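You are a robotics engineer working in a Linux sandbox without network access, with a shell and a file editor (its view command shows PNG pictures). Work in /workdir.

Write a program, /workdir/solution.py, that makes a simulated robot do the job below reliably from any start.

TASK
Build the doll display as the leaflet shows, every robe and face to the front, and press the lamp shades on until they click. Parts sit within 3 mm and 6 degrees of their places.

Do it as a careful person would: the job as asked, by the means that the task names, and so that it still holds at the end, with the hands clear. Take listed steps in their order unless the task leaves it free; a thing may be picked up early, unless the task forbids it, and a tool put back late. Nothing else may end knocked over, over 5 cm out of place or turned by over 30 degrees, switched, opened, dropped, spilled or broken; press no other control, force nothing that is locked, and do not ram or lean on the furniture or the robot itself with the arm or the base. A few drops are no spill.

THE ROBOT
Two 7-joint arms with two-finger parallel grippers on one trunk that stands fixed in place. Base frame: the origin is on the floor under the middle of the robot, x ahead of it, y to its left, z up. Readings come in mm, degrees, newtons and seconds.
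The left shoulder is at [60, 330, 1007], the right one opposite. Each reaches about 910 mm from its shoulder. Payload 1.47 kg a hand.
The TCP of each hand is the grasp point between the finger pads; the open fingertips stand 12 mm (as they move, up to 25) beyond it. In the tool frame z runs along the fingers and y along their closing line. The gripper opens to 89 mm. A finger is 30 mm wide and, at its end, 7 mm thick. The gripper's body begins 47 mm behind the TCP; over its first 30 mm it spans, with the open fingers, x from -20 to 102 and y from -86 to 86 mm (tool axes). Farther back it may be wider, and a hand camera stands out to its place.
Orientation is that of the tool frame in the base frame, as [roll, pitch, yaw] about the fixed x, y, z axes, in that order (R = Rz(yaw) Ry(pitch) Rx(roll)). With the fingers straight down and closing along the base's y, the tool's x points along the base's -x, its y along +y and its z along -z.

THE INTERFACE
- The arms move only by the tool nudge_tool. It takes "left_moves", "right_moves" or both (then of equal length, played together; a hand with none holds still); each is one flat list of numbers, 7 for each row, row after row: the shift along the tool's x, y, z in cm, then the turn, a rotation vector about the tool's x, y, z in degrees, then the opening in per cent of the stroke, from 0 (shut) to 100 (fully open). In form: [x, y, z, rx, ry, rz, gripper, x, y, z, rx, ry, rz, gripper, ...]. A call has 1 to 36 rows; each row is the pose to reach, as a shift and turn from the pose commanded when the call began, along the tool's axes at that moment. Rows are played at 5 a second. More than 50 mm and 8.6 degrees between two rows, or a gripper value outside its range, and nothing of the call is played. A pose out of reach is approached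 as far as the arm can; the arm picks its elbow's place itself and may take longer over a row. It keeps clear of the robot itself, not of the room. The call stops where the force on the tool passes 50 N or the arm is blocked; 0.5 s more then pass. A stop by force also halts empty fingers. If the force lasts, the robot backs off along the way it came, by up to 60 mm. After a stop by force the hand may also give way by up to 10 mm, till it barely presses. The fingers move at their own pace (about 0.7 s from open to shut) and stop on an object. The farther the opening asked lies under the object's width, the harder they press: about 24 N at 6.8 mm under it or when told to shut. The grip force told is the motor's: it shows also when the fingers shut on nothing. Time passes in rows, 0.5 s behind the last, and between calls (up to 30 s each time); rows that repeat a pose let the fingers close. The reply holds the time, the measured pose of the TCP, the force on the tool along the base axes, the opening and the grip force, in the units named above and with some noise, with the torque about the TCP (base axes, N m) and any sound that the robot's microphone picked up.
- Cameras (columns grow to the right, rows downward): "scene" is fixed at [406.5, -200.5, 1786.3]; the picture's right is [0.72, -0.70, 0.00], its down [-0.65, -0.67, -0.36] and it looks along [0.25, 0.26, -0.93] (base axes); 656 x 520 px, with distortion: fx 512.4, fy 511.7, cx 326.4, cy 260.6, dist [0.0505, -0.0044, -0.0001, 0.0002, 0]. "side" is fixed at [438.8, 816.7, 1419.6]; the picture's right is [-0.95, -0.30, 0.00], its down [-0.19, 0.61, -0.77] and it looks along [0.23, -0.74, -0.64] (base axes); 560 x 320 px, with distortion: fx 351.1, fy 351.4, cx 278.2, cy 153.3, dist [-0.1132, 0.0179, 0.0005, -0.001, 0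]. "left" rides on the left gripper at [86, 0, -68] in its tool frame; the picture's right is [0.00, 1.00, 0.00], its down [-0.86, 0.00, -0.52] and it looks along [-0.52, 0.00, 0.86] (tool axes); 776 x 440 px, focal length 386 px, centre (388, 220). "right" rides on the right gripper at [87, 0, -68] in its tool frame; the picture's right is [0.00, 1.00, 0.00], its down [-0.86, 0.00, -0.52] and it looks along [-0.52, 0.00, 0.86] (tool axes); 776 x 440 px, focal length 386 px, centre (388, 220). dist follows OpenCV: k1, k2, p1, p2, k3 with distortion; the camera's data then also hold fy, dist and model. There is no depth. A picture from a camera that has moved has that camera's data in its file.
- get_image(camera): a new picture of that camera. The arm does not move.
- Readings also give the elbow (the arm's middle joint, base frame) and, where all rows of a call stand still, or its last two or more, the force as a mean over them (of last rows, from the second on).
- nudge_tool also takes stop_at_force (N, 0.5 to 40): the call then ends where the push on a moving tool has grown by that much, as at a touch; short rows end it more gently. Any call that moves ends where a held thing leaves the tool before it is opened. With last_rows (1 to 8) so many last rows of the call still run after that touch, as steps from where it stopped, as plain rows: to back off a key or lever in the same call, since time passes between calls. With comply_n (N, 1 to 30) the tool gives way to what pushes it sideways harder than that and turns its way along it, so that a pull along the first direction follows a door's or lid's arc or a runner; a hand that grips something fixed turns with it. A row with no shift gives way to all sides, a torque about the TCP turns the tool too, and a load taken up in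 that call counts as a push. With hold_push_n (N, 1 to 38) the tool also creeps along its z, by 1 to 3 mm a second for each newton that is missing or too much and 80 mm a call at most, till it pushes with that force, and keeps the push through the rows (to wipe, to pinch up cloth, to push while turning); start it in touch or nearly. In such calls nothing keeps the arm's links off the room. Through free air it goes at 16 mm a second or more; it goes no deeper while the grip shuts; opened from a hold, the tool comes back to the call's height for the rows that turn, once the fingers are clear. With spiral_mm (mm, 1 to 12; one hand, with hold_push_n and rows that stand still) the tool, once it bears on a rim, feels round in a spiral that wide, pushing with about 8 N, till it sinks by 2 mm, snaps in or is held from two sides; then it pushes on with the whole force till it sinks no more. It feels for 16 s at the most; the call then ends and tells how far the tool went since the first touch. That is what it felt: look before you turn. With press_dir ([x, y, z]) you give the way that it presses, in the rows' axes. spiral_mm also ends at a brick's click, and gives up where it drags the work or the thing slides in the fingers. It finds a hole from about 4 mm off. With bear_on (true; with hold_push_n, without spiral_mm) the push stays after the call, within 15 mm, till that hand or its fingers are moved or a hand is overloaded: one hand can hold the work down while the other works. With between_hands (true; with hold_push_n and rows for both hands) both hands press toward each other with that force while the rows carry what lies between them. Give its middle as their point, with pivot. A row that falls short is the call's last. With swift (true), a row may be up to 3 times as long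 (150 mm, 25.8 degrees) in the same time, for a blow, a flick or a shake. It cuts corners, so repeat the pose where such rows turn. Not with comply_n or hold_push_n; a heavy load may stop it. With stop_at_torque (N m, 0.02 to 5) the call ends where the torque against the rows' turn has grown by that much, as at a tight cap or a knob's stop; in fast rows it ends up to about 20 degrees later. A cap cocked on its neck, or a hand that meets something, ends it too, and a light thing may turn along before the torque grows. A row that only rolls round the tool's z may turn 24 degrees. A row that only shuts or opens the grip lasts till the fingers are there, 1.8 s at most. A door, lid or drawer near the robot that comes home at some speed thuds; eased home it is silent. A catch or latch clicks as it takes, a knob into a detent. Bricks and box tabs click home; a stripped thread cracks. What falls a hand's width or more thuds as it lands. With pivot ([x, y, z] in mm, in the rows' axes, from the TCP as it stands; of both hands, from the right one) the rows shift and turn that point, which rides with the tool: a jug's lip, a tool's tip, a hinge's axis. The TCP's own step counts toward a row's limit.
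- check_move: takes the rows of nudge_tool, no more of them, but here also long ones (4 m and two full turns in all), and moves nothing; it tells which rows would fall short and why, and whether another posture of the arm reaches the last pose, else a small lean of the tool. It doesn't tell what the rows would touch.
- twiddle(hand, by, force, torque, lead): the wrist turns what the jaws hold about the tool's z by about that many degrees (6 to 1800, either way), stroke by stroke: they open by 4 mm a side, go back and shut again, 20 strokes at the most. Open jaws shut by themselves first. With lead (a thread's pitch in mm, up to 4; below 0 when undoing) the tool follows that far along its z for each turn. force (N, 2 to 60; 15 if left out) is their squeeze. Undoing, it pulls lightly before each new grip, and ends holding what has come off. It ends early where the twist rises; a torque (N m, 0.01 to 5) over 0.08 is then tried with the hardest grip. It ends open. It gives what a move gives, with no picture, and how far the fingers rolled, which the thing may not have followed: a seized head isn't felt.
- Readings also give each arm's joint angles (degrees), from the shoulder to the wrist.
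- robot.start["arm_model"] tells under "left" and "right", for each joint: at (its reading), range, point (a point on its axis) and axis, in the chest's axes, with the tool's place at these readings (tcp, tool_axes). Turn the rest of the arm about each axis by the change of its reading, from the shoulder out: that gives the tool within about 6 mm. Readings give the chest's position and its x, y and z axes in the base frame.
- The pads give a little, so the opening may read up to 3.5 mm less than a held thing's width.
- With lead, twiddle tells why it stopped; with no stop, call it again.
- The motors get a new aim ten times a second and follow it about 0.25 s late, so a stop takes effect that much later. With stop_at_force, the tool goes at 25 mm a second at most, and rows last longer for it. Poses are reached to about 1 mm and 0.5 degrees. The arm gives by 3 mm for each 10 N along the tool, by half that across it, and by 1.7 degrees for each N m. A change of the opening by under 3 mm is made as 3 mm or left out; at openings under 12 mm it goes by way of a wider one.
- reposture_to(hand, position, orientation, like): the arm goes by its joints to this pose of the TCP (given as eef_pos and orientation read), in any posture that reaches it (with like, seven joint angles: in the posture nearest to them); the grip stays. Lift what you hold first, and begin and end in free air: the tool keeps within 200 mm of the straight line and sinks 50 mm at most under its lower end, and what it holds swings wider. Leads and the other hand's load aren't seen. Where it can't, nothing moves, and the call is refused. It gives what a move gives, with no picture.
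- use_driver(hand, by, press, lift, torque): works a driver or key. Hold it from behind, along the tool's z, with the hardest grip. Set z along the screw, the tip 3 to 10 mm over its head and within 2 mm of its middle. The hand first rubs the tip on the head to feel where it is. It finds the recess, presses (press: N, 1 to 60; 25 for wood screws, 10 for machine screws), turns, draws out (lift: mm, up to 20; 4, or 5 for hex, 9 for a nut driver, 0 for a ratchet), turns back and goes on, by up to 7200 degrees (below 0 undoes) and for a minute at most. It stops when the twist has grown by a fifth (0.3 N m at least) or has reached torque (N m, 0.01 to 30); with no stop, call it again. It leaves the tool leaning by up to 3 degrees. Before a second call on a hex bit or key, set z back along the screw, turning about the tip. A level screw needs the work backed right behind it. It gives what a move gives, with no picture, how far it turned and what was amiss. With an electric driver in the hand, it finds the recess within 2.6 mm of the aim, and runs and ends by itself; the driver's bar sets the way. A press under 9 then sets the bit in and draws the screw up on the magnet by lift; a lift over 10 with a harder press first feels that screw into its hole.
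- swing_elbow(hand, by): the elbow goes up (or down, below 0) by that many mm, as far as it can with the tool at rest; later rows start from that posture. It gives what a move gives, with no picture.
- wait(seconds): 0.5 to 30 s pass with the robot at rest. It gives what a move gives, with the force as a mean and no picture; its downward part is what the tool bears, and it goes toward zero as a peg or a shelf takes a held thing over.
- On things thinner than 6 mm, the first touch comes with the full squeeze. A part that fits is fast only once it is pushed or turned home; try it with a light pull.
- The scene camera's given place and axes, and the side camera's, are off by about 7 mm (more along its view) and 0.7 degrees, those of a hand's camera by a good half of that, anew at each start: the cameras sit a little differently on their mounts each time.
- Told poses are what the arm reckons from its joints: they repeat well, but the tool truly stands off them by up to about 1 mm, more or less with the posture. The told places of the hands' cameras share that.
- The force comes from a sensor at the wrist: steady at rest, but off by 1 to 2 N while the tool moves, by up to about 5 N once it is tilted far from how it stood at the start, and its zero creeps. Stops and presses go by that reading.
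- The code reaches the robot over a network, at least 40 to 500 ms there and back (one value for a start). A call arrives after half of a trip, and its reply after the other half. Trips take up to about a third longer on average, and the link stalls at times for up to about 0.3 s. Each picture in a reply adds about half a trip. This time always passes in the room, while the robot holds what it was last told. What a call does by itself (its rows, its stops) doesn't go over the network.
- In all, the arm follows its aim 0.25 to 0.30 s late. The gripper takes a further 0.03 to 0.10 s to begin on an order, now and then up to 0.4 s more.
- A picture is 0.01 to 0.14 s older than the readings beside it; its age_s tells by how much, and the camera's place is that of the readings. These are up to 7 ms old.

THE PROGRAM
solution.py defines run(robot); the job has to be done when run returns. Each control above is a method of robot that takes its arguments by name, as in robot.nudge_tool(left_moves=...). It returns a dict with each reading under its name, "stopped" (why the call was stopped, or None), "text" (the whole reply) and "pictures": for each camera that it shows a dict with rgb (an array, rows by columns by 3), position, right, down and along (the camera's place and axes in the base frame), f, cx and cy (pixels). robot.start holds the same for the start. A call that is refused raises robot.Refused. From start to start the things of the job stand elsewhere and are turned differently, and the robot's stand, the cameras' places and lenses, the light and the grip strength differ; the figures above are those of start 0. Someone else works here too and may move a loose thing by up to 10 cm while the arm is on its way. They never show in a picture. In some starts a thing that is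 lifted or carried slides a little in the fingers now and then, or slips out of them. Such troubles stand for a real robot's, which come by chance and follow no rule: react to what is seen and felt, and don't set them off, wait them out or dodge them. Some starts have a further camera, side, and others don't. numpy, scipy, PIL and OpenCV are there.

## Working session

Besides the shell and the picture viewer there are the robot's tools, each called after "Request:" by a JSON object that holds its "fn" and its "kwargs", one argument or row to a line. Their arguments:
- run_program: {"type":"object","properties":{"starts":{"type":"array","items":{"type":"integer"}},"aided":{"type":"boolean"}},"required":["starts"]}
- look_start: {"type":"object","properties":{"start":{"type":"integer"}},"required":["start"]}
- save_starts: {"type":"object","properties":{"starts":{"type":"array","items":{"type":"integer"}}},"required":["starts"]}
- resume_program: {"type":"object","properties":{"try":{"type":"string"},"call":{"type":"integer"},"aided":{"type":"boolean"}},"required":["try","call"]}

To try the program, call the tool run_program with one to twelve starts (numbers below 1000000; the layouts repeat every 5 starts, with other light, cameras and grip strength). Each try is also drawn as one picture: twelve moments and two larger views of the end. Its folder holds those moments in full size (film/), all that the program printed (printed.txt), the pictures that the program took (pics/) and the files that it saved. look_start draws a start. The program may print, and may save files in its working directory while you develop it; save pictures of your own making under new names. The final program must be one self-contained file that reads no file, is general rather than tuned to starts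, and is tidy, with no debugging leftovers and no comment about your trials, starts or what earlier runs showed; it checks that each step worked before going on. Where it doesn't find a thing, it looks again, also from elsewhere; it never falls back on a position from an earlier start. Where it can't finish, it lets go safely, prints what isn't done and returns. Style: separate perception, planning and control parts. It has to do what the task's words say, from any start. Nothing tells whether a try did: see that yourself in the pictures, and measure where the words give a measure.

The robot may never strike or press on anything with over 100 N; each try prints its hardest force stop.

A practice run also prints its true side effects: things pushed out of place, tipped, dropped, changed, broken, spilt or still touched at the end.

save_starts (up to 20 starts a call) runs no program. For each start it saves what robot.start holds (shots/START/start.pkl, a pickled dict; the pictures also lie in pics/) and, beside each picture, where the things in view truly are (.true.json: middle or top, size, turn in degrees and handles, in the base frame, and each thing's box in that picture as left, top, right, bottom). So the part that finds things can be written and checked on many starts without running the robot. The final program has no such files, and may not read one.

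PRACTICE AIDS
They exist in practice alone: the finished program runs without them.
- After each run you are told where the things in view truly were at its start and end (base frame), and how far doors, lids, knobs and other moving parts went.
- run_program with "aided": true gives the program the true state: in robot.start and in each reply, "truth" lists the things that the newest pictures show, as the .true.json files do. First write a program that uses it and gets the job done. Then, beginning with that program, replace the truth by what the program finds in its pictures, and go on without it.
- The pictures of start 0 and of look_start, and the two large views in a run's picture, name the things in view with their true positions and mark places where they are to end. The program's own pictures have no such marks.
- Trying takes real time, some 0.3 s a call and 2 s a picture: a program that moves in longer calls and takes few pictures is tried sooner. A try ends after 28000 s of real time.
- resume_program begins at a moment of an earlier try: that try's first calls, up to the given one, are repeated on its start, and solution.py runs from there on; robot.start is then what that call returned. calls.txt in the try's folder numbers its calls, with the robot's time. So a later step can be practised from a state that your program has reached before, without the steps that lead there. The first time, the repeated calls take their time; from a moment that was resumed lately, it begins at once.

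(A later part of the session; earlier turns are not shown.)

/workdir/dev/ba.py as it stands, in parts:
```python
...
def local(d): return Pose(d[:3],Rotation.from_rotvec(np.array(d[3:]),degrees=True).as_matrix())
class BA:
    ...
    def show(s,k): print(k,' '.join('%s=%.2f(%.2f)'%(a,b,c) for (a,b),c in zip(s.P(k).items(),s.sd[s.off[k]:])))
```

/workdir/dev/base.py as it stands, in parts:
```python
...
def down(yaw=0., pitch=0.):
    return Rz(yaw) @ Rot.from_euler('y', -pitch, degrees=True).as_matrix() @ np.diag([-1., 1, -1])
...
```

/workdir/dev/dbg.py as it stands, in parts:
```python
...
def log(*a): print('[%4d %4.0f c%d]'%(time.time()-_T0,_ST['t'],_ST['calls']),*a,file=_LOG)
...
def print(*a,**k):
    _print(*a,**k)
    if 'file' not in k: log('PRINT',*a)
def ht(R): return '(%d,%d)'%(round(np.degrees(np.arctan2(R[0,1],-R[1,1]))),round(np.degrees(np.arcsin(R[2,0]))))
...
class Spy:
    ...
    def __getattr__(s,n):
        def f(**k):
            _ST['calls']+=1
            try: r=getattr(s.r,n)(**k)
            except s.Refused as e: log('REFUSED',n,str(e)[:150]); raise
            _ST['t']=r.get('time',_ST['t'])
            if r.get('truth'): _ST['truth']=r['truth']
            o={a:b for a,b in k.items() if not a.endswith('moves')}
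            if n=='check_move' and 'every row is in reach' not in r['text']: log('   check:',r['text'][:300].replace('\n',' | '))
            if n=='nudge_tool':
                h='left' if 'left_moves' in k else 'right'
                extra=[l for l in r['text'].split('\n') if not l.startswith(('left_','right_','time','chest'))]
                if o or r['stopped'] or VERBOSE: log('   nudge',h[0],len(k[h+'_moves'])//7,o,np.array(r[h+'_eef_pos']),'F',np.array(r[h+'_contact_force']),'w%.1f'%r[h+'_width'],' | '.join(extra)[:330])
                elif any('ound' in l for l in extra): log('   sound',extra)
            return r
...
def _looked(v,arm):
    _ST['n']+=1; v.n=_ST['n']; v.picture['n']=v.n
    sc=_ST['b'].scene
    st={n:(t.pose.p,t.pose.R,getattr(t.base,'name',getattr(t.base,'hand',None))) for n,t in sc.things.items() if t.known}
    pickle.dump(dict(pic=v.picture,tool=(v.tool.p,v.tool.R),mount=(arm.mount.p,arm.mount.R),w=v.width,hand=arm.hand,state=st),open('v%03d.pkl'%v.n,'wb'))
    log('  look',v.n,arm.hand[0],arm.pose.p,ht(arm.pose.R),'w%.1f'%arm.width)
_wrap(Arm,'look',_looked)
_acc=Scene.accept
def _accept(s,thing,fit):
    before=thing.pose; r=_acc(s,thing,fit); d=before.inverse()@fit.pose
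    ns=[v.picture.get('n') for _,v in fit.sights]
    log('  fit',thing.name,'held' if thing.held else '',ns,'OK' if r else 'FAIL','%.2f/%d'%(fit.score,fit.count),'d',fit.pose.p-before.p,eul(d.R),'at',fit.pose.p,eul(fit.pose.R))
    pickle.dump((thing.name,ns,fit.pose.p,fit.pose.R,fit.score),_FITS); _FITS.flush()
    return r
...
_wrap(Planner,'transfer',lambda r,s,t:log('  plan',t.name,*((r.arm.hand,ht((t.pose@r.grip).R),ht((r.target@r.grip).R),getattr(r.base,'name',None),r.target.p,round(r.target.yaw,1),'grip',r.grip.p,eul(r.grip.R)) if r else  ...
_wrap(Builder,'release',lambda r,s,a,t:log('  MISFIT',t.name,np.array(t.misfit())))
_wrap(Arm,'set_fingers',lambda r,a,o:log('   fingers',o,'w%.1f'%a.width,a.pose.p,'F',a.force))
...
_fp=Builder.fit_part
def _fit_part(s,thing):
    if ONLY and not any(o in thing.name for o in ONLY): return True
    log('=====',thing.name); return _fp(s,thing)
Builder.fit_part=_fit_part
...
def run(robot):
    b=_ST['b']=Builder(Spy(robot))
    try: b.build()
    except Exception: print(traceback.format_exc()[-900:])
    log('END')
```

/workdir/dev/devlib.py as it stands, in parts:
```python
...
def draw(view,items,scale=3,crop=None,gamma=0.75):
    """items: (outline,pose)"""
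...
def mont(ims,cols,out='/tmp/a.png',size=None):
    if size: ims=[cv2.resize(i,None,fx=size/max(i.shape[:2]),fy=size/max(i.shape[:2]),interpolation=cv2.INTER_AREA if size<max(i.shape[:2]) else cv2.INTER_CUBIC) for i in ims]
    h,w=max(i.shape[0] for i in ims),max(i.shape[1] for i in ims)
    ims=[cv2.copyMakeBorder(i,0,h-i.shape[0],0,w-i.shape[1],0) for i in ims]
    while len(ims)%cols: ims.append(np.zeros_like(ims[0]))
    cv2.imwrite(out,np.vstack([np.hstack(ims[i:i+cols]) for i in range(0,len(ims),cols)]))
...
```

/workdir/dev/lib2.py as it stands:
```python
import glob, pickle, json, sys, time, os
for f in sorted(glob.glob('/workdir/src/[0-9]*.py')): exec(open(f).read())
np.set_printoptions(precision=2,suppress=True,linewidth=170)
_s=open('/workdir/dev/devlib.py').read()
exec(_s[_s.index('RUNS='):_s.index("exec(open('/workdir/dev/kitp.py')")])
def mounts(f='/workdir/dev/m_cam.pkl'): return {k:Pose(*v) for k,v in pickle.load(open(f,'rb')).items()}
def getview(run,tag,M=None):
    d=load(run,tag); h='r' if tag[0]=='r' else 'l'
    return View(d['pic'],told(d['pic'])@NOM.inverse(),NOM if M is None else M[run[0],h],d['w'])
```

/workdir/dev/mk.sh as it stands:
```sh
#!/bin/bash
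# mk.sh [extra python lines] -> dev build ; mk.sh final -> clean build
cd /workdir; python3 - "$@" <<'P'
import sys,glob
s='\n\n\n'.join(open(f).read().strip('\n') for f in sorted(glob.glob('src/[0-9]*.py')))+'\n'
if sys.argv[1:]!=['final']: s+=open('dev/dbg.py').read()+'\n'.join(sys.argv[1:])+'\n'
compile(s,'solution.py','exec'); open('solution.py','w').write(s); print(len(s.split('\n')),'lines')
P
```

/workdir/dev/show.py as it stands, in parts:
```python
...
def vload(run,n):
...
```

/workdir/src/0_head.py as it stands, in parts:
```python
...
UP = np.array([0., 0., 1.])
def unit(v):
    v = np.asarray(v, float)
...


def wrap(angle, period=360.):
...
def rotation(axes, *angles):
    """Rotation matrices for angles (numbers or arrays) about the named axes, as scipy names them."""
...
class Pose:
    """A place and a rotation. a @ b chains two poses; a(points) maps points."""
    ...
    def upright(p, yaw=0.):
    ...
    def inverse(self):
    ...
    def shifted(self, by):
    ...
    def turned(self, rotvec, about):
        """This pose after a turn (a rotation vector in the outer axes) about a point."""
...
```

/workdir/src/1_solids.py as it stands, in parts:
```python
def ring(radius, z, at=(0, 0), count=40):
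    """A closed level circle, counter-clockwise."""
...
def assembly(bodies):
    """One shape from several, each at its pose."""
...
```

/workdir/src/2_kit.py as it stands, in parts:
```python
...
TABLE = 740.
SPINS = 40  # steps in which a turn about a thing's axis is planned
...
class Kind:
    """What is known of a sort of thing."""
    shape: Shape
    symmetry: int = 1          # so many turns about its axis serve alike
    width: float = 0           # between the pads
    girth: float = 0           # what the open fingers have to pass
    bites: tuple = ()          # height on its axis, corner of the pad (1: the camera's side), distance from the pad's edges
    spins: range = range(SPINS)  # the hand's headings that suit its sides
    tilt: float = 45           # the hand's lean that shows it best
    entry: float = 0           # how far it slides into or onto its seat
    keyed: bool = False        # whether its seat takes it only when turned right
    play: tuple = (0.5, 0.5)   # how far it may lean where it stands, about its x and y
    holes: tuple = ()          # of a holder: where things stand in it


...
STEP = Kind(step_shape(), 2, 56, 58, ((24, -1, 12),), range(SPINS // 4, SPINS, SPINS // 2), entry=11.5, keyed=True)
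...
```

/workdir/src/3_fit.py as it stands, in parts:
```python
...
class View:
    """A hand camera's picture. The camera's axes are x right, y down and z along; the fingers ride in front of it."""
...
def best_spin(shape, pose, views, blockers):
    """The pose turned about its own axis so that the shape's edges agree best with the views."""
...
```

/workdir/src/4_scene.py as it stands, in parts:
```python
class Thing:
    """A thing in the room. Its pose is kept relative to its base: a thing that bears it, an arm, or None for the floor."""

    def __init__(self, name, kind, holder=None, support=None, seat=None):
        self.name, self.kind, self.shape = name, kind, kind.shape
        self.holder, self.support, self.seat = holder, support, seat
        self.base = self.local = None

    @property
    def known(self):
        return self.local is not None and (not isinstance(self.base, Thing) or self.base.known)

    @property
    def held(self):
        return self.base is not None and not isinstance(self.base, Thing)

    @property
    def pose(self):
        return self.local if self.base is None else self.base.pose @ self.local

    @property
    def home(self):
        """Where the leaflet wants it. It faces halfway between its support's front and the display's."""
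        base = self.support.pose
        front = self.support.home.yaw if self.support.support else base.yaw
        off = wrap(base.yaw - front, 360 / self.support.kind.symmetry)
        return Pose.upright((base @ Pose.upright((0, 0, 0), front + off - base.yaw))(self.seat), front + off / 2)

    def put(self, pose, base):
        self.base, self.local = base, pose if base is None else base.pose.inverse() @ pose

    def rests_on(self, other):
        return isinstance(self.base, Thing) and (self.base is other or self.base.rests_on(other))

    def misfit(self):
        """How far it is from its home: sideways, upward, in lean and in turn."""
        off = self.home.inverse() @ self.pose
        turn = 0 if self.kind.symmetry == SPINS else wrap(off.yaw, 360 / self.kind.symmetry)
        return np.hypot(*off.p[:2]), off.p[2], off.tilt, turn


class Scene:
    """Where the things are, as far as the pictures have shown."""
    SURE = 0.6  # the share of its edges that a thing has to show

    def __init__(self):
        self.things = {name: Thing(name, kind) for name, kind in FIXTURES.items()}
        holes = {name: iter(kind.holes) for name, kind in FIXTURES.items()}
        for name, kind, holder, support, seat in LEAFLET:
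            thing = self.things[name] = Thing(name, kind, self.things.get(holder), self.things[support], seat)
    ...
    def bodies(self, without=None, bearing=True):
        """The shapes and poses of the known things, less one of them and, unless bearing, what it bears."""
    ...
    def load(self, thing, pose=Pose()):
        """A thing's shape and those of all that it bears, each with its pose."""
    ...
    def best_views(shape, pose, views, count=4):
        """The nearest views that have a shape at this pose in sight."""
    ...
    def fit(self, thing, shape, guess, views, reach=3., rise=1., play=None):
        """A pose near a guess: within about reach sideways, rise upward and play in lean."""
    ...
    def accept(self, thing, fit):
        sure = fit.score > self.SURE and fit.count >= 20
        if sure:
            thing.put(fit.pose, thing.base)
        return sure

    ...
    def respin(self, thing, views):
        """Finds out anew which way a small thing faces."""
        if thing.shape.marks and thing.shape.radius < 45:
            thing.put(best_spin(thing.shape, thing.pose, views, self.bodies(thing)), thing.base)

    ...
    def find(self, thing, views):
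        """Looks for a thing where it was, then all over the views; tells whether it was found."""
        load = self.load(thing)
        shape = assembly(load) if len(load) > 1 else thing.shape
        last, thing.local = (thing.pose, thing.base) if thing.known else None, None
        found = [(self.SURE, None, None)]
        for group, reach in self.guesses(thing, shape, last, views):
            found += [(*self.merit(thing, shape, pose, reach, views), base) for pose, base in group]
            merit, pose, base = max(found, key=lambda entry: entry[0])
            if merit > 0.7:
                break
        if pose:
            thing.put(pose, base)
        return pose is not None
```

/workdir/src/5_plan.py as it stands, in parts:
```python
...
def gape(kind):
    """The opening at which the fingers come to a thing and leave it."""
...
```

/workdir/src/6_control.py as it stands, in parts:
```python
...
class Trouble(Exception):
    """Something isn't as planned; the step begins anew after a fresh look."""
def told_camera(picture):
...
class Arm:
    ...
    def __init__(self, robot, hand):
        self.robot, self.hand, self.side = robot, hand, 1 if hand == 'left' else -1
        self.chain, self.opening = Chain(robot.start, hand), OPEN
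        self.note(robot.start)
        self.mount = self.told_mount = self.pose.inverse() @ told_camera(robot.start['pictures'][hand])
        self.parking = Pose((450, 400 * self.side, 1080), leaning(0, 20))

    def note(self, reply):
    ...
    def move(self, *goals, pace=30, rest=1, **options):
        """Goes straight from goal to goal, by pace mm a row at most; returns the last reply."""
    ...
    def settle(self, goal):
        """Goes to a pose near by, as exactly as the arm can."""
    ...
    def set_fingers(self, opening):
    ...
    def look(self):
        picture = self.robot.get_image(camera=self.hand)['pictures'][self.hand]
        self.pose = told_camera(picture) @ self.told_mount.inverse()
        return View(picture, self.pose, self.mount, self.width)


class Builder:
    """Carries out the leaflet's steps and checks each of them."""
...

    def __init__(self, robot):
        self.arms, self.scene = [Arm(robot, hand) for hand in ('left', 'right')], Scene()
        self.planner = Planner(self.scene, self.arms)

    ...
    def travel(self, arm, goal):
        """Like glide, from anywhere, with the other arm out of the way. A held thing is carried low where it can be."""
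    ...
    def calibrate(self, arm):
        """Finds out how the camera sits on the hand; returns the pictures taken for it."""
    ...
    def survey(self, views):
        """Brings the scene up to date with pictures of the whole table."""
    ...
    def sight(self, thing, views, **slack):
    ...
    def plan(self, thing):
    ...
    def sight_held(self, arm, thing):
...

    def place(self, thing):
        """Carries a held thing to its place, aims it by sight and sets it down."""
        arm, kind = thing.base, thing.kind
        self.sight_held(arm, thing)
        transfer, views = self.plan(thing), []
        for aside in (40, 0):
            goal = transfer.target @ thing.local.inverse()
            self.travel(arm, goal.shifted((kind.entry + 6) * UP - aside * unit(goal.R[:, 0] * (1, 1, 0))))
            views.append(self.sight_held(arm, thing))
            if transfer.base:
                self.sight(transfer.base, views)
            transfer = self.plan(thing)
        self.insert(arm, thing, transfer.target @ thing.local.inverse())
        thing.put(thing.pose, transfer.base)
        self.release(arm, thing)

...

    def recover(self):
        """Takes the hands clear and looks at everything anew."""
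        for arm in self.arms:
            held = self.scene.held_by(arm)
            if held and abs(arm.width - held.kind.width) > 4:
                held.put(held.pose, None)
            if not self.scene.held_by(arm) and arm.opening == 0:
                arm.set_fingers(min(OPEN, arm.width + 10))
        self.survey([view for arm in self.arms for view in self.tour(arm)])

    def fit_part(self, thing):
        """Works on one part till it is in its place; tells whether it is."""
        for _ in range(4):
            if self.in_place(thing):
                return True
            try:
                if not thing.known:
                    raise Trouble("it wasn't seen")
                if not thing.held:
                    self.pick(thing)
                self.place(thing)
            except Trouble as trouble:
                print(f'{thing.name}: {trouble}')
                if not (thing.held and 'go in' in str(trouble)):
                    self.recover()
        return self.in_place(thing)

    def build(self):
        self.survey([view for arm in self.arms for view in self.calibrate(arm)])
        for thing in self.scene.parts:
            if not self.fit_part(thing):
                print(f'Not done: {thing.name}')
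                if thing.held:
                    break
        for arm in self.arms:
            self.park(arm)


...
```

View /tmp/a.png

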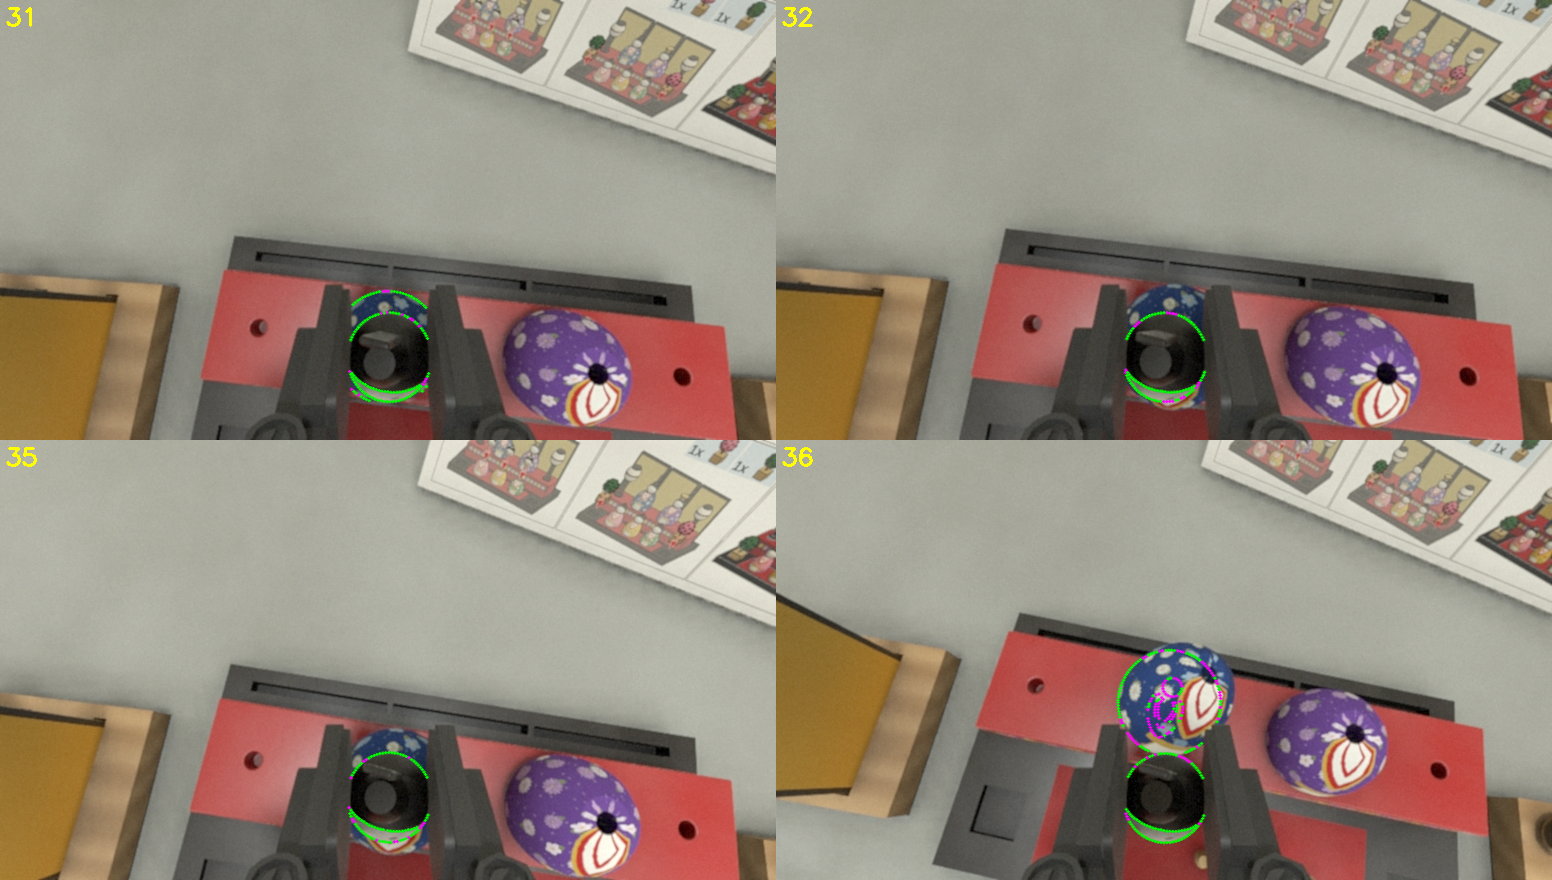

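```bash
cd /workdir/dev && cat > /tmp/t1.py <<'E'
exec(open('/workdir/dev/lib2.py').read())
eul=lambda R:Rotation.from_matrix(R).as_euler('xyz',degrees=True)
for s in (0,1,2):
    st=pickle.load(open(f'/workdir/shots/{s}/start.pkl','rb'))
    for h in ('left','right'):
        P=Pose(st[h+'_eef_pos'],rotation('xyz',*st[h+'_orientation']))
        m=P.inverse()@told_camera(st['pictures'][h]); print(s,h,m.p,eul(m.R),st[h+'_eef_pos'],st[h+'_orientation'],{k:v for k,v in st['pictures'][h].items() if k!='rgb'} if s==1 else '')
for f in sorted(glob.glob('/workdir/runs/005*/*.pkl'))[:40:3]:
    d=pickle.load(open(f,'rb'))
    if 'p' not in d: print(d.keys()); continue
    m=Pose(d['p'],d['R']).inverse()@told_camera(d['pic']); print(os.path.basename(f),m.p,eul(m.R))
E
OMP_NUM_THREADS=1 python3 /tmp/t1.py; head -c 1500 /workdir/runs/011_start1/calls.txt
```

```text
0 left [ 85.5   1.  -67.8] [-31.15   0.04  90.02] [430.3, 169.8, 1016.8] [180.0, 0.0, 180.0] 
0 right [ 85.5   0.3 -67.4] [-31.2    0.02  90.06] [415.4, -203.8, 1085.6] [-180.0, 0.0, -180.0] 
1 left [ 86.7    1.25 -67.9 ] [-31.07  -0.05  90.11] [407.0, 220.0, 1093.5] [180.0, 0.0, -179.9] {'position': array([ 320.3,  221.1, 1161.4]), 'right': array([ 0.,  1., -0.]), 'down': array([0.86, 0.  , 0.52]), 'along': array([ 0.52, -0.  , -0.86]), 'f': 386.1, 'cx': 388.0, 'cy': 220.0, 'age_s': 0.018}
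1 right [ 86.38   1.07 -67.45] [-31.04  -0.04  90.1 ] [444.6, -674.3, 1033.3] [179.9, 0.1, -179.9] {'position': array([ 358.1, -673.5, 1100.6]), 'right': array([-0.,  1.,  0.]), 'down': array([ 0.86, -0.  ,  0.52]), 'along': array([ 0.52,  0.  , -0.86]), 'f': 386.1, 'cx': 388.0, 'cy': 220.0, 'age_s': 0.045}
2 left [ 86.3   0.7 -68.1] [-31.19   0.02  90.05] [404.2, 225.7, 1035.2] [180.0, 0.0, 180.0] 
2 right [ 85.98   0.8  -67.25] [-31.12   0.02  90.06] [418.8, -196.9, 1063.6] [-180.0, 0.1, 180.0] 
ld0.pkl [ 86.3   -1.04 -68.45] [-31.12   0.08  89.95]
ld3.pkl [ 86.15  -0.69 -67.74] [-31.2    0.04  90.05]
ll1.pkl [ 86.05  -0.98 -67.78] [-31.25   0.05  90.02]
ls1.pkl [ 87.21  -1.2  -67.44] [-31.5    0.04  90.03]
lt1.pkl [ 86.46  -1.03 -67.68] [-31.17   0.12  90.05]
rd1.pkl [ 87.27  -0.32 -66.47] [-31.22   0.06  90.07]
rh0.pkl [ 86.47  -0.76 -67.92] [-31.01   0.15  90.  ]
rp0.pkl [ 86.42  -1.13 -66.82] [-31.27   0.09  89.98]
rs1.pkl [ 86.72  -0.71 -67.28] [-31.2    0.06  90.07]
1 3.7 s reposture_to
2 7.3 s reposture_to
3 8.2 s nudge_tool
4 8.3 s get_image
5 8.6 s check_move
6 10.7 s nudge_tool
7 11.6 s nudge_tool
8 11.8 s get_image
9 13.7 s reposture_to
10 14.6 s nudge_tool
11 14.7 s get_image
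12 16.5 s reposture_to
13 17.4 s nudge_tool
14 17.6 s get_image
15 20.1 s reposture_to
16 20.9 s nudge_tool
17 21.1 s get_image
18 21.4 s check_move
19 25.5 s nudge_tool
20 26.4 s nudge_tool
21 26.6 s get_image
22 29.4 s check_move
23 30.7 s nudge_tool
24 34.0 s reposture_to
25 34.2 s check_move
26 36.3 s nudge_tool
27 37.1 s nudge_tool
28 37.3 s get_image
29 37.6 s check_move
30 39.7 s nudge_tool
31 40.6 s nudge_tool
32 40.8 s get_image
33 43.4 s reposture_to
34 44.3 s nudge_tool
35 44.5 s get_image
36 47.0 s reposture_to
37 47.9 s nudge_tool
38 48.1 s get_image
39 50.6 s reposture_to
40 51.5 s nudge_tool
41 51.6 s get_image
42 52.0 s check_move
43 56.0 s nudge_tool
44 56.9 s nudge_tool
45 57.1 s get_image
46 87.4 s check_move
47 88.7 s nudge_tool
48 91.9 s reposture_to
49 94.8 s reposture_to
50 95.0 s check_move
51 97.7 s nudge_tool
52 97.8 s get_image
53 99.0 s nudge_tool
54 100.1 s nudge_tool
55 101.2 s nudge_tool
56 104.1 s nudge_tool
57 105.6 s nudge_tool
58 107.3 s nudge_tool
59 107.5 s get_image
60 107.8 s check_move
61 110.7 s nudge_tool
62 110.9 s get_image
63 111.3 s check_move
64 112.8 s nudge_tool
65 113.0 s get_image
66 114.3 s nudge_tool
67 115.4 s nudge_tool
68 116.5 s nudge_tool
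69 117.6 s nudge_tool
70 120.0 s nudge_tool
71 121.5 s nudge_tool
```

```bash
cd /workdir/dev && cat > /tmp/t2.py <<'E'
__name__='x'
exec(open('/workdir/dev/show.py').read())
vs=[vload('011',n) for n in range(37,49)]
sc=Scene()
st=vs[0].d['state']
for n,(p,R,b) in st.items():
    t=sc.things[n]; t.put(Pose(p,R),sc.things.get(b))
d=sc.dais
shape=assembly(sc.load(d)); print(len(shape.solids),d.pose.p)
for s in (shape,d.shape):
  views=sc.best_views(s,d.pose,vs); print([v.picture['n'] for v in views])
  f=sc.fit(d,s,d.pose,views,2.5); print(f.score,f.count,f.pose.p)
  loc=d.local; d.local=None
  f=sc.fit(d,s,loc,views,2.5); print(f.score,f.count,f.pose.p)
  if s is shape: mont([draw(o.view,[(o,p)],2.5,15) for o,p in f.outlines],2,size=700)
  d.local=loc
E
OMP_NUM_THREADS=1 python3 /tmp/t2.py
```

```text
12 [729.28  49.28 740.95]
[41, 47, 42, 48]
0.6735340729001584 850 [726.25  46.88 740.33]
0.549407114624506 973 [726.19  46.95 740.4 ]
[41, 47, 42, 48]
0.8526970954356846 822 [726.25  46.73 740.47]
0.6974789915966386 913 [726.21  46.75 740.34]
```

View /tmp/a.png

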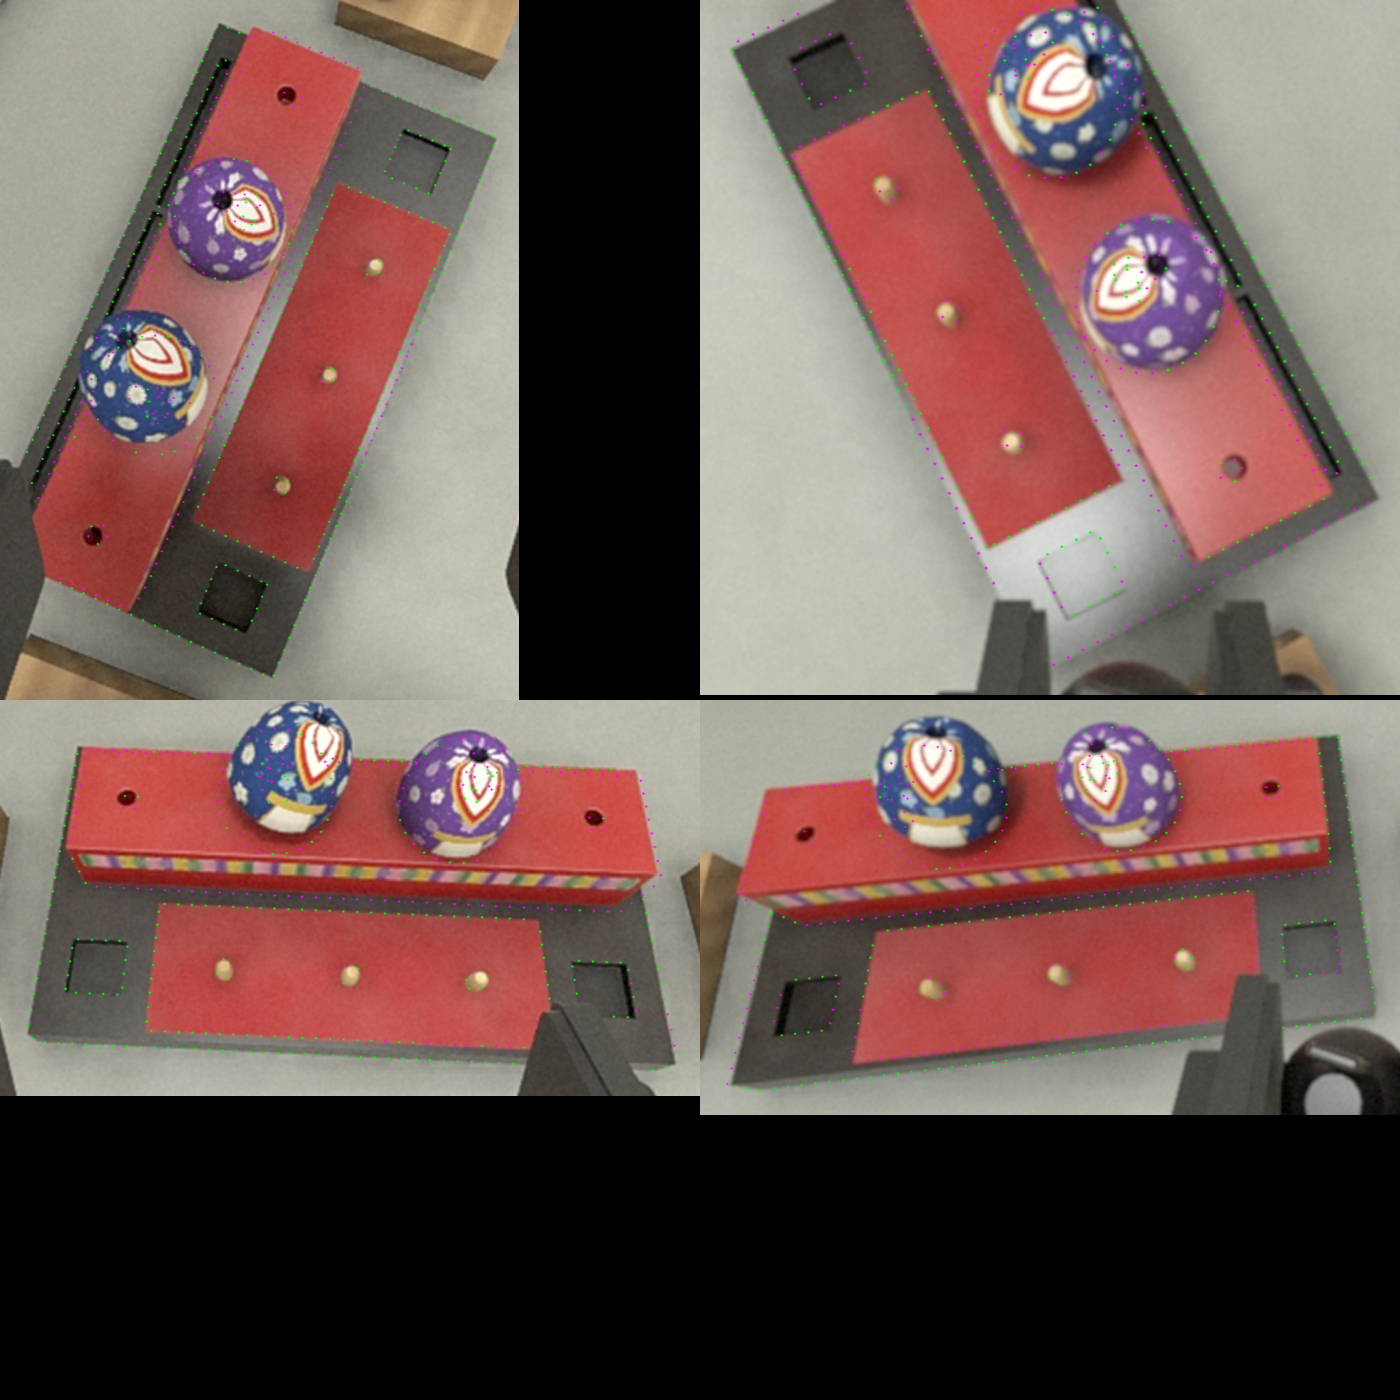

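```bash
cd /workdir && python3 - <<'E'
import re
def sub(f,a,b):
    s=open(f).read(); assert s.count(a)==1,(f,a,s.count(a)); open(f,'w').write(s.replace(a,b))
f='src/4_scene.py'
s=open(f).read()
a=s.index('    @property\n    def home'); b=s.index('class Scene')
s=s[:a]+'''    @property
    def root(self):
        return self.base.root if isinstance(self.base, Thing) else self

    @property
    def home(self):
        """Where the leaflet wants it. It faces halfway between its support's front and the display's."""
        base, front = self.support.pose, self.support.root.pose.yaw
        return Pose.upright(base(self.seat), front + wrap(base.yaw - front) / 2 * (self.support.kind.symmetry == 1))

    @property
    def turn(self):
        """How far it is turned from the leaflet's way."""
        return 0 if self.kind.symmetry == SPINS else wrap(self.pose.yaw - self.home.yaw, 360 / self.kind.symmetry)

    def put(self, pose, base):
        self.base, self.local, self.seated = base, pose if base is None else base.pose.inverse() @ pose, False

    def seat_near(self, pose):
        """The nearest place at which it could stand properly on its base."""
        if self.base is None:
            return np.array([*pose.p[:2], TABLE])
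        seats = [self.seat] if self.base is self.support else [hole.p for hole in self.base.kind.holes]
        return min(self.base.pose(seats), key=lambda seat: np.linalg.norm(seat - pose.p))

    def seen_at(self, pose):
        """Takes a measured pose. If it stands properly its height is known, and what bears it must have moved along."""
        self.put(pose, self.base)
        if self.held or pose.tilt > 3 + max(self.kind.play):
            return
        off = pose.p - self.seat_near(pose)
        if abs(off[2]) > 3.5 or np.hypot(*off[:2]) > 8:
            return
        pose = Pose(pose.p, pose.R) if max(self.kind.play) > 1 else Pose.upright(pose.p, pose.yaw)
        if self.base:
            period = 360 / self.kind.symmetry
            turn = wrap(pose.yaw - self.base.pose.yaw, period)
            if self.base is self.support:
                pose = pose @ Pose.upright((0, 0, 0), self.base.pose.yaw + turn - pose.yaw)
            root = self.root
            root.local = root.local.shifted(off * (1, 1, 0)).turned(turn * (self.kind is STEP) * UP, pose.p)
        self.put(pose.shifted(-off[2] * UP), self.base)
        self.seated = True

    def rests_on(self, other):
        return isinstance(self.base, Thing) and (self.base is other or self.base.rests_on(other))


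'''+s[b:]
s=s.replace("        self.base = self.local = None\n","        self.base, self.local, self.seated = None, None, False\n")
s=s.replace("            thing.put(fit.pose, thing.base)\n","            thing.seen_at(fit.pose)\n")
s=s.replace('''        if pose:
            thing.put(pose, base)
        return''','''        if pose:
            thing.base = base
            thing.seen_at(pose)
        elif last:
            thing.put(*last)
        return''')
s=s.replace("            thing.put(best_spin(thing.shape, thing.pose, views, self.bodies(thing)), thing.base)","            thing.seen_at(best_spin(thing.shape, thing.pose, views, self.bodies(thing)))")
open(f,'w').write(s)
sub('src/2_kit.py','play: tuple = (0.5, 0.5) ','play: tuple = (0.1, 0.1) ')
f='src/6_control.py'
sub(f,"self.mount = self.told_mount = ","self.mount = ")
sub(f,'''        picture = self.robot.get_image(camera=self.hand)['pictures'][self.hand]
        self.pose = told_camera(picture) @ self.told_mount.inverse()
        return View(picture, self.pose, self.mount, self.width)''','''        return View(self.robot.get_image(camera=self.hand)['pictures'][self.hand], self.pose, self.mount, self.width)''')
s=open(f).read()
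a=s.index('    def place(self'); b=s.index('    def recover')
s=s[:a]+'''    def aim(self, arm, thing):
        """Brings a held thing over its place, and looks at both on the way in; returns the transfer."""
        transfer, views = self.plan(thing), []
        for aside in (40, 0):
            goal = transfer.target @ thing.local.inverse()
            self.travel(arm, goal.shifted((thing.kind.entry + 6) * UP - aside * unit(goal.R[:, 0] * (1, 1, 0))))
            views.append(self.sight_held(arm, thing))
            if transfer.base:
                self.sight(transfer.base, views)
            transfer = self.plan(thing)
        return transfer

    def place(self, thing):
        """Carries a held thing to its place and sets it down. Where it meets a rim, it tries again a little aside."""
        arm = thing.base
        self.sight_held(arm, thing)
        for offset in self.PROBES:
            transfer = self.aim(arm, thing)
            if self.insert(arm, thing, (transfer.target @ thing.local.inverse()).shifted(offset)):
                break
        else:
            raise Trouble("it didn't go in")
        thing.put(thing.pose, transfer.base)
        self.release(arm, thing)

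    def insert(self, arm, thing, goal):
        """Lowers the tool till the held thing bears; tells whether it has entered its seat, and rises again if not."""
        entry = thing.kind.entry
        arm.move(Pose((*goal.p[:2], arm.pose.p[2]), goal.R))
        arm.settle(goal.shifted((entry + 4) * UP))
        arm.move(goal.shifted(-6 * UP), pace=1.2, stop_at_force=7)
        if arm.pose.p[2] < goal.p[2] + entry - 4:
            return True
        arm.move(arm.pose.shifted(8 * UP), pace=4)
        return False

    def release(self, arm, thing):
        """Lets go, rises and looks how the thing stands."""
        arm.set_fingers(gape(thing.kind))
        top = thing.pose(thing.shape.points)[:, 2].max()
        arm.move(Pose((*arm.pose.p[:2], top + 35), arm.pose.R), pace=15)
        self.sight(thing, [arm.look()], play=(3, 3))

    # -- the job

    @staticmethod
    def in_place(thing):
        return thing.known and thing.seated and thing.base is thing.support and abs(thing.turn) < 3

'''+s[b:]
s=s.replace('''                if not (thing.held and 'go in' in str(trouble)):
                    self.recover()''','''                self.recover()''')
s=s.replace('''
    def __init__(self, robot):
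        self.arms, self.scene''','''    PROBES = np.r_[np.zeros((2, 3)), ring(1.2, 0, count=4)[:-1], ring(2.2, 0, count=6)[:-1]]

    def __init__(self, robot):
        self.arms, self.scene''')
open(f,'w').write(s)

f='dev/dbg.py'
s=open(f).read()
s=s.replace("""extra=[l for l in r['text'].split('\\n') if not l.startswith(('left_','right_','time','chest'))]""",
"""extra=[l.replace('the force on the tool changed by as much as was asked','FORCE').replace('; the commanded pose is now the measured one','') for l in r['text'].split('\\n') if not l.startswith(('left_','right_','time','chest','truth')) and 'joints allow' not in l]
                if 'press_dir' in o: o.pop('press_dir')""")
s=s.replace("            if r.get('truth'): _ST['truth']=r['truth']\n","            if n=='get_image': _ST['truth']=r.get('truth')\n")
s=s.replace("hand=arm.hand,state=st)","hand=arm.hand,state=st,truth=_ST['truth'])")
s=s.replace("ht(arm.pose.R),'w%.1f'%arm.width)","ht(arm.pose.R),'w%.1f'%arm.width,'cam-read',told_camera(v.picture).p-arm.pose((86,0,-68)))")
s=s.replace("'at',fit.pose.p,eul(fit.pose.R))","'at',fit.pose.p,eul(fit.pose.R),_true(thing,fit.pose))")
s=s.replace("_acc=Scene.accept","""def _true(thing,pose):
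    T=_ST['truth']
    if isinstance(T,dict): T=T.get('things')
    if not T: return ''
    key={'hatted':'hatted','crowned':'crowned'}.get(thing.name.split()[0],thing.name.split()[-1])
    c=pose(thing.shape.centre); L=[t for t in T if key in t['name']]
    if not L: return ''
    t=min(L,key=lambda t:np.linalg.norm(np.array(t['centre'])-c))
    if np.linalg.norm(np.array(t['centre'])-c)>25: return ''
    return 'TRUE d%s foot %g yaw %g tilt %g'%(np.array(t['centre'][:2])-c[:2],t['foot_top_z'][0],wrap(t['yaw']+90),t['tilt'])
_acc=Scene.accept""")
s=s.replace("log('  MISFIT',t.name,np.array(t.misfit()))","log('  PLACED',t.name,'seated',t.seated,'turn %.1f'%t.turn)")
s=s.replace("""    log('=====',thing.name); return _fp(s,thing)""","""    log('=====',thing.name); _save(s); return _fp(s,thing)""")
s=s.replace("ONLY=[]\n","""ONLY=[]; RESUME=None
def _save(b):
    S=dict(things={n:(getattr(t.base,'name',getattr(t.base,'hand',None)),t.local and (t.local.p,t.local.R),{k:v for k,v in vars(t).items() if isinstance(v,(bool,int,np.bool_))}) for n,t in b.scene.things.items()},
           arms=[((a.mount.p,a.mount.R),a.opening) for a in b.arms],start=_ST['start'])
    pickle.dump(S,open('state_c%d.pkl'%_ST['calls'],'wb'))
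def _load(spy):
    import glob
    S=pickle.load(open(glob.glob('/workdir/runs/%s*/state_c%d.pkl'%RESUME)[0],'rb')); now=spy.start; spy.start=_ST['start']=S['start']
    b=Builder(spy); _ST['calls']=RESUME[1]; now=spy.r.wait(seconds=.5); _ST['calls']+=1
    for a,(m,o) in zip(b.arms,S['arms']):
        a.note(now); a.mount=Pose(*m); a.opening=o; pickle.dump(m,open('mount_%s.pkl'%a.hand,'wb'))
    for n,(base,loc,v) in S['things'].items():
        t=b.scene.things[n]; t.base={**b.scene.things,'left':b.arms[0],'right':b.arms[1]}.get(base); t.local=loc and Pose(*loc); vars(t).update(v)
    b.begin=lambda:None
    return b
MAIN=lambda b:b.build()
""")
s=s.replace("""    b=_ST['b']=Builder(Spy(robot))
    try: b.build()""","""    _ST['start']=robot.start
    b=_ST['b']=_load(Spy(robot)) if RESUME else Builder(Spy(robot))
    try: MAIN(b)""")
open(f,'w').write(s)
sub('src/6_control.py','''    def build(self):
        self.survey([view for arm in self.arms for view in self.calibrate(arm)])
''','''    def begin(self):
        self.survey([view for arm in self.arms for view in self.calibrate(arm)])

    def build(self):
        self.begin()
''')
E
dev/mk.sh "ONLY=['step','blue','purple','hatted','crowned','stem','shade']"
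```

```text
1560 lines
```

Request:
{"fn": "run_program", "kwargs": {
  "starts": [1],
  "aided": true
}}

```text
start 1: the program ran to its end; ended at 276 s after 209 calls; force stops 0; side effects: doll head0 is still touched; picture: runs/012_start1/film.png
truly, at the start (base frame, mm): black dais middle [729.0, 48.0, 755.0], turned -88.0 degrees; red step middle [563.0, 41.0, 765.0], turned -97.0 degrees; gold screen leaf middle [702.0, 354.0, 823.0], turned 4.0 degrees; gold screen leaf middle [705.0, 309.0, 823.0], turned 4.0 degrees; gold screen leaf middle [709.0, 256.0, 823.0], turned 4.0 degrees; blue doll body middle [822.0, -155.0, 763.0], turned -72.0 degrees; tall-hatted doll head middle [694.0, -243.0, 779.0], turned -94.0 degrees; purple doll body middle [614.0, -245.0, 763.0], turned -119.0 degrees; crowned doll head middle [691.0, -187.0, 773.0], turned -76.0 degrees; pink doll body middle [814.0, -265.0, 760.0], turned -77.0 degrees; bare doll head middle [748.0, -268.0, 771.0], turned -103.0 degrees; yellow doll body middle [558.0, -162.0, 760.0], turned -117.0 degrees; bare doll head middle [741.0, -156.0, 771.0], turned -67.0 degrees; green doll body middle [624.0, -327.0, 760.0], turned -97.0 degrees; bare doll head middle [745.0, -212.0, 771.0], turned -85.0 degrees; black lamp stem middle [568.0, 281.0, 785.0], turned -109.0 degrees
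truly, at the end (base frame, mm): black dais middle [729.0, 48.0, 755.0], turned -88.0 degrees; red step middle [755.0, 49.0, 785.0], turned -88.0 degrees; gold screen leaf middle [702.0, 354.0, 823.0], turned 4.0 degrees; gold screen leaf middle [705.0, 309.0, 823.0], turned 4.0 degrees; gold screen leaf middle [709.0, 256.0, 823.0], turned 4.0 degrees; blue doll body middle [753.0, 91.0, 823.0], turned -87.0 degrees; tall-hatted doll head middle [520.0, -159.0, 1028.0], turned -98.0 degrees; purple doll body middle [757.0, 7.0, 823.0], turned -87.0 degrees; crowned doll head middle [691.0, -187.0, 773.0], turned -76.0 degrees; pink doll body middle [814.0, -265.0, 760.0], turned -77.0 degrees; bare doll head middle [747.0, -268.0, 771.0], turned -103.0 degrees; yellow doll body middle [558.0, -162.0, 760.0], turned -117.0 degrees; bare doll head middle [741.0, -156.0, 771.0], turned -67.0 degrees; green doll body middle [624.0, -327.0, 760.0], turned -97.0 degrees; bare doll head middle [744.0, -212.0, 771.0], turned -85.0 degrees; black lamp stem middle [568.0, 281.0, 785.0], turned -109.0 degrees
hatted head: the hand found no way
py", line 1447, in build
    if not self.fit_part(thing):
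           ~~~~~~~~~~~~~^^^^^^^
  File "solution.py", line 1535, in _fit_part
    log('=====',thing.name); _save(s); return _fp(s,thing)
                                              ~~~^^^^^^^^^
  File "solution.py", line 1438, in fit_part
    self.recover()
    ~~~~~~~~~~~~^^
  File "solution.py", line 1423, in recover
    self.survey([view for arm in self.arms for view in self.tour(arm)])
                                                       ~~~~~~~~~^^^^^
  File "solution.py", line 1289, in tour
    self.travel(arm, arm.aimed(np.array([x, y * arm.side, TABLE]), distance, heading * arm.side, tilt))
    ~~~~~~~~~~~^^^^^^^^^^^^^^^^^^^^^^^^^^^^^^^^^^^^^^^^^^^^^^^^^^^^^^^^^^^^^^^^^^^^^^^^^^^^^^^^^^^^^^^^
  File "solution.py", line 1279, in travel
    raise Trouble('the hand found no way')
<run_path>.Trouble: the hand found no way
```

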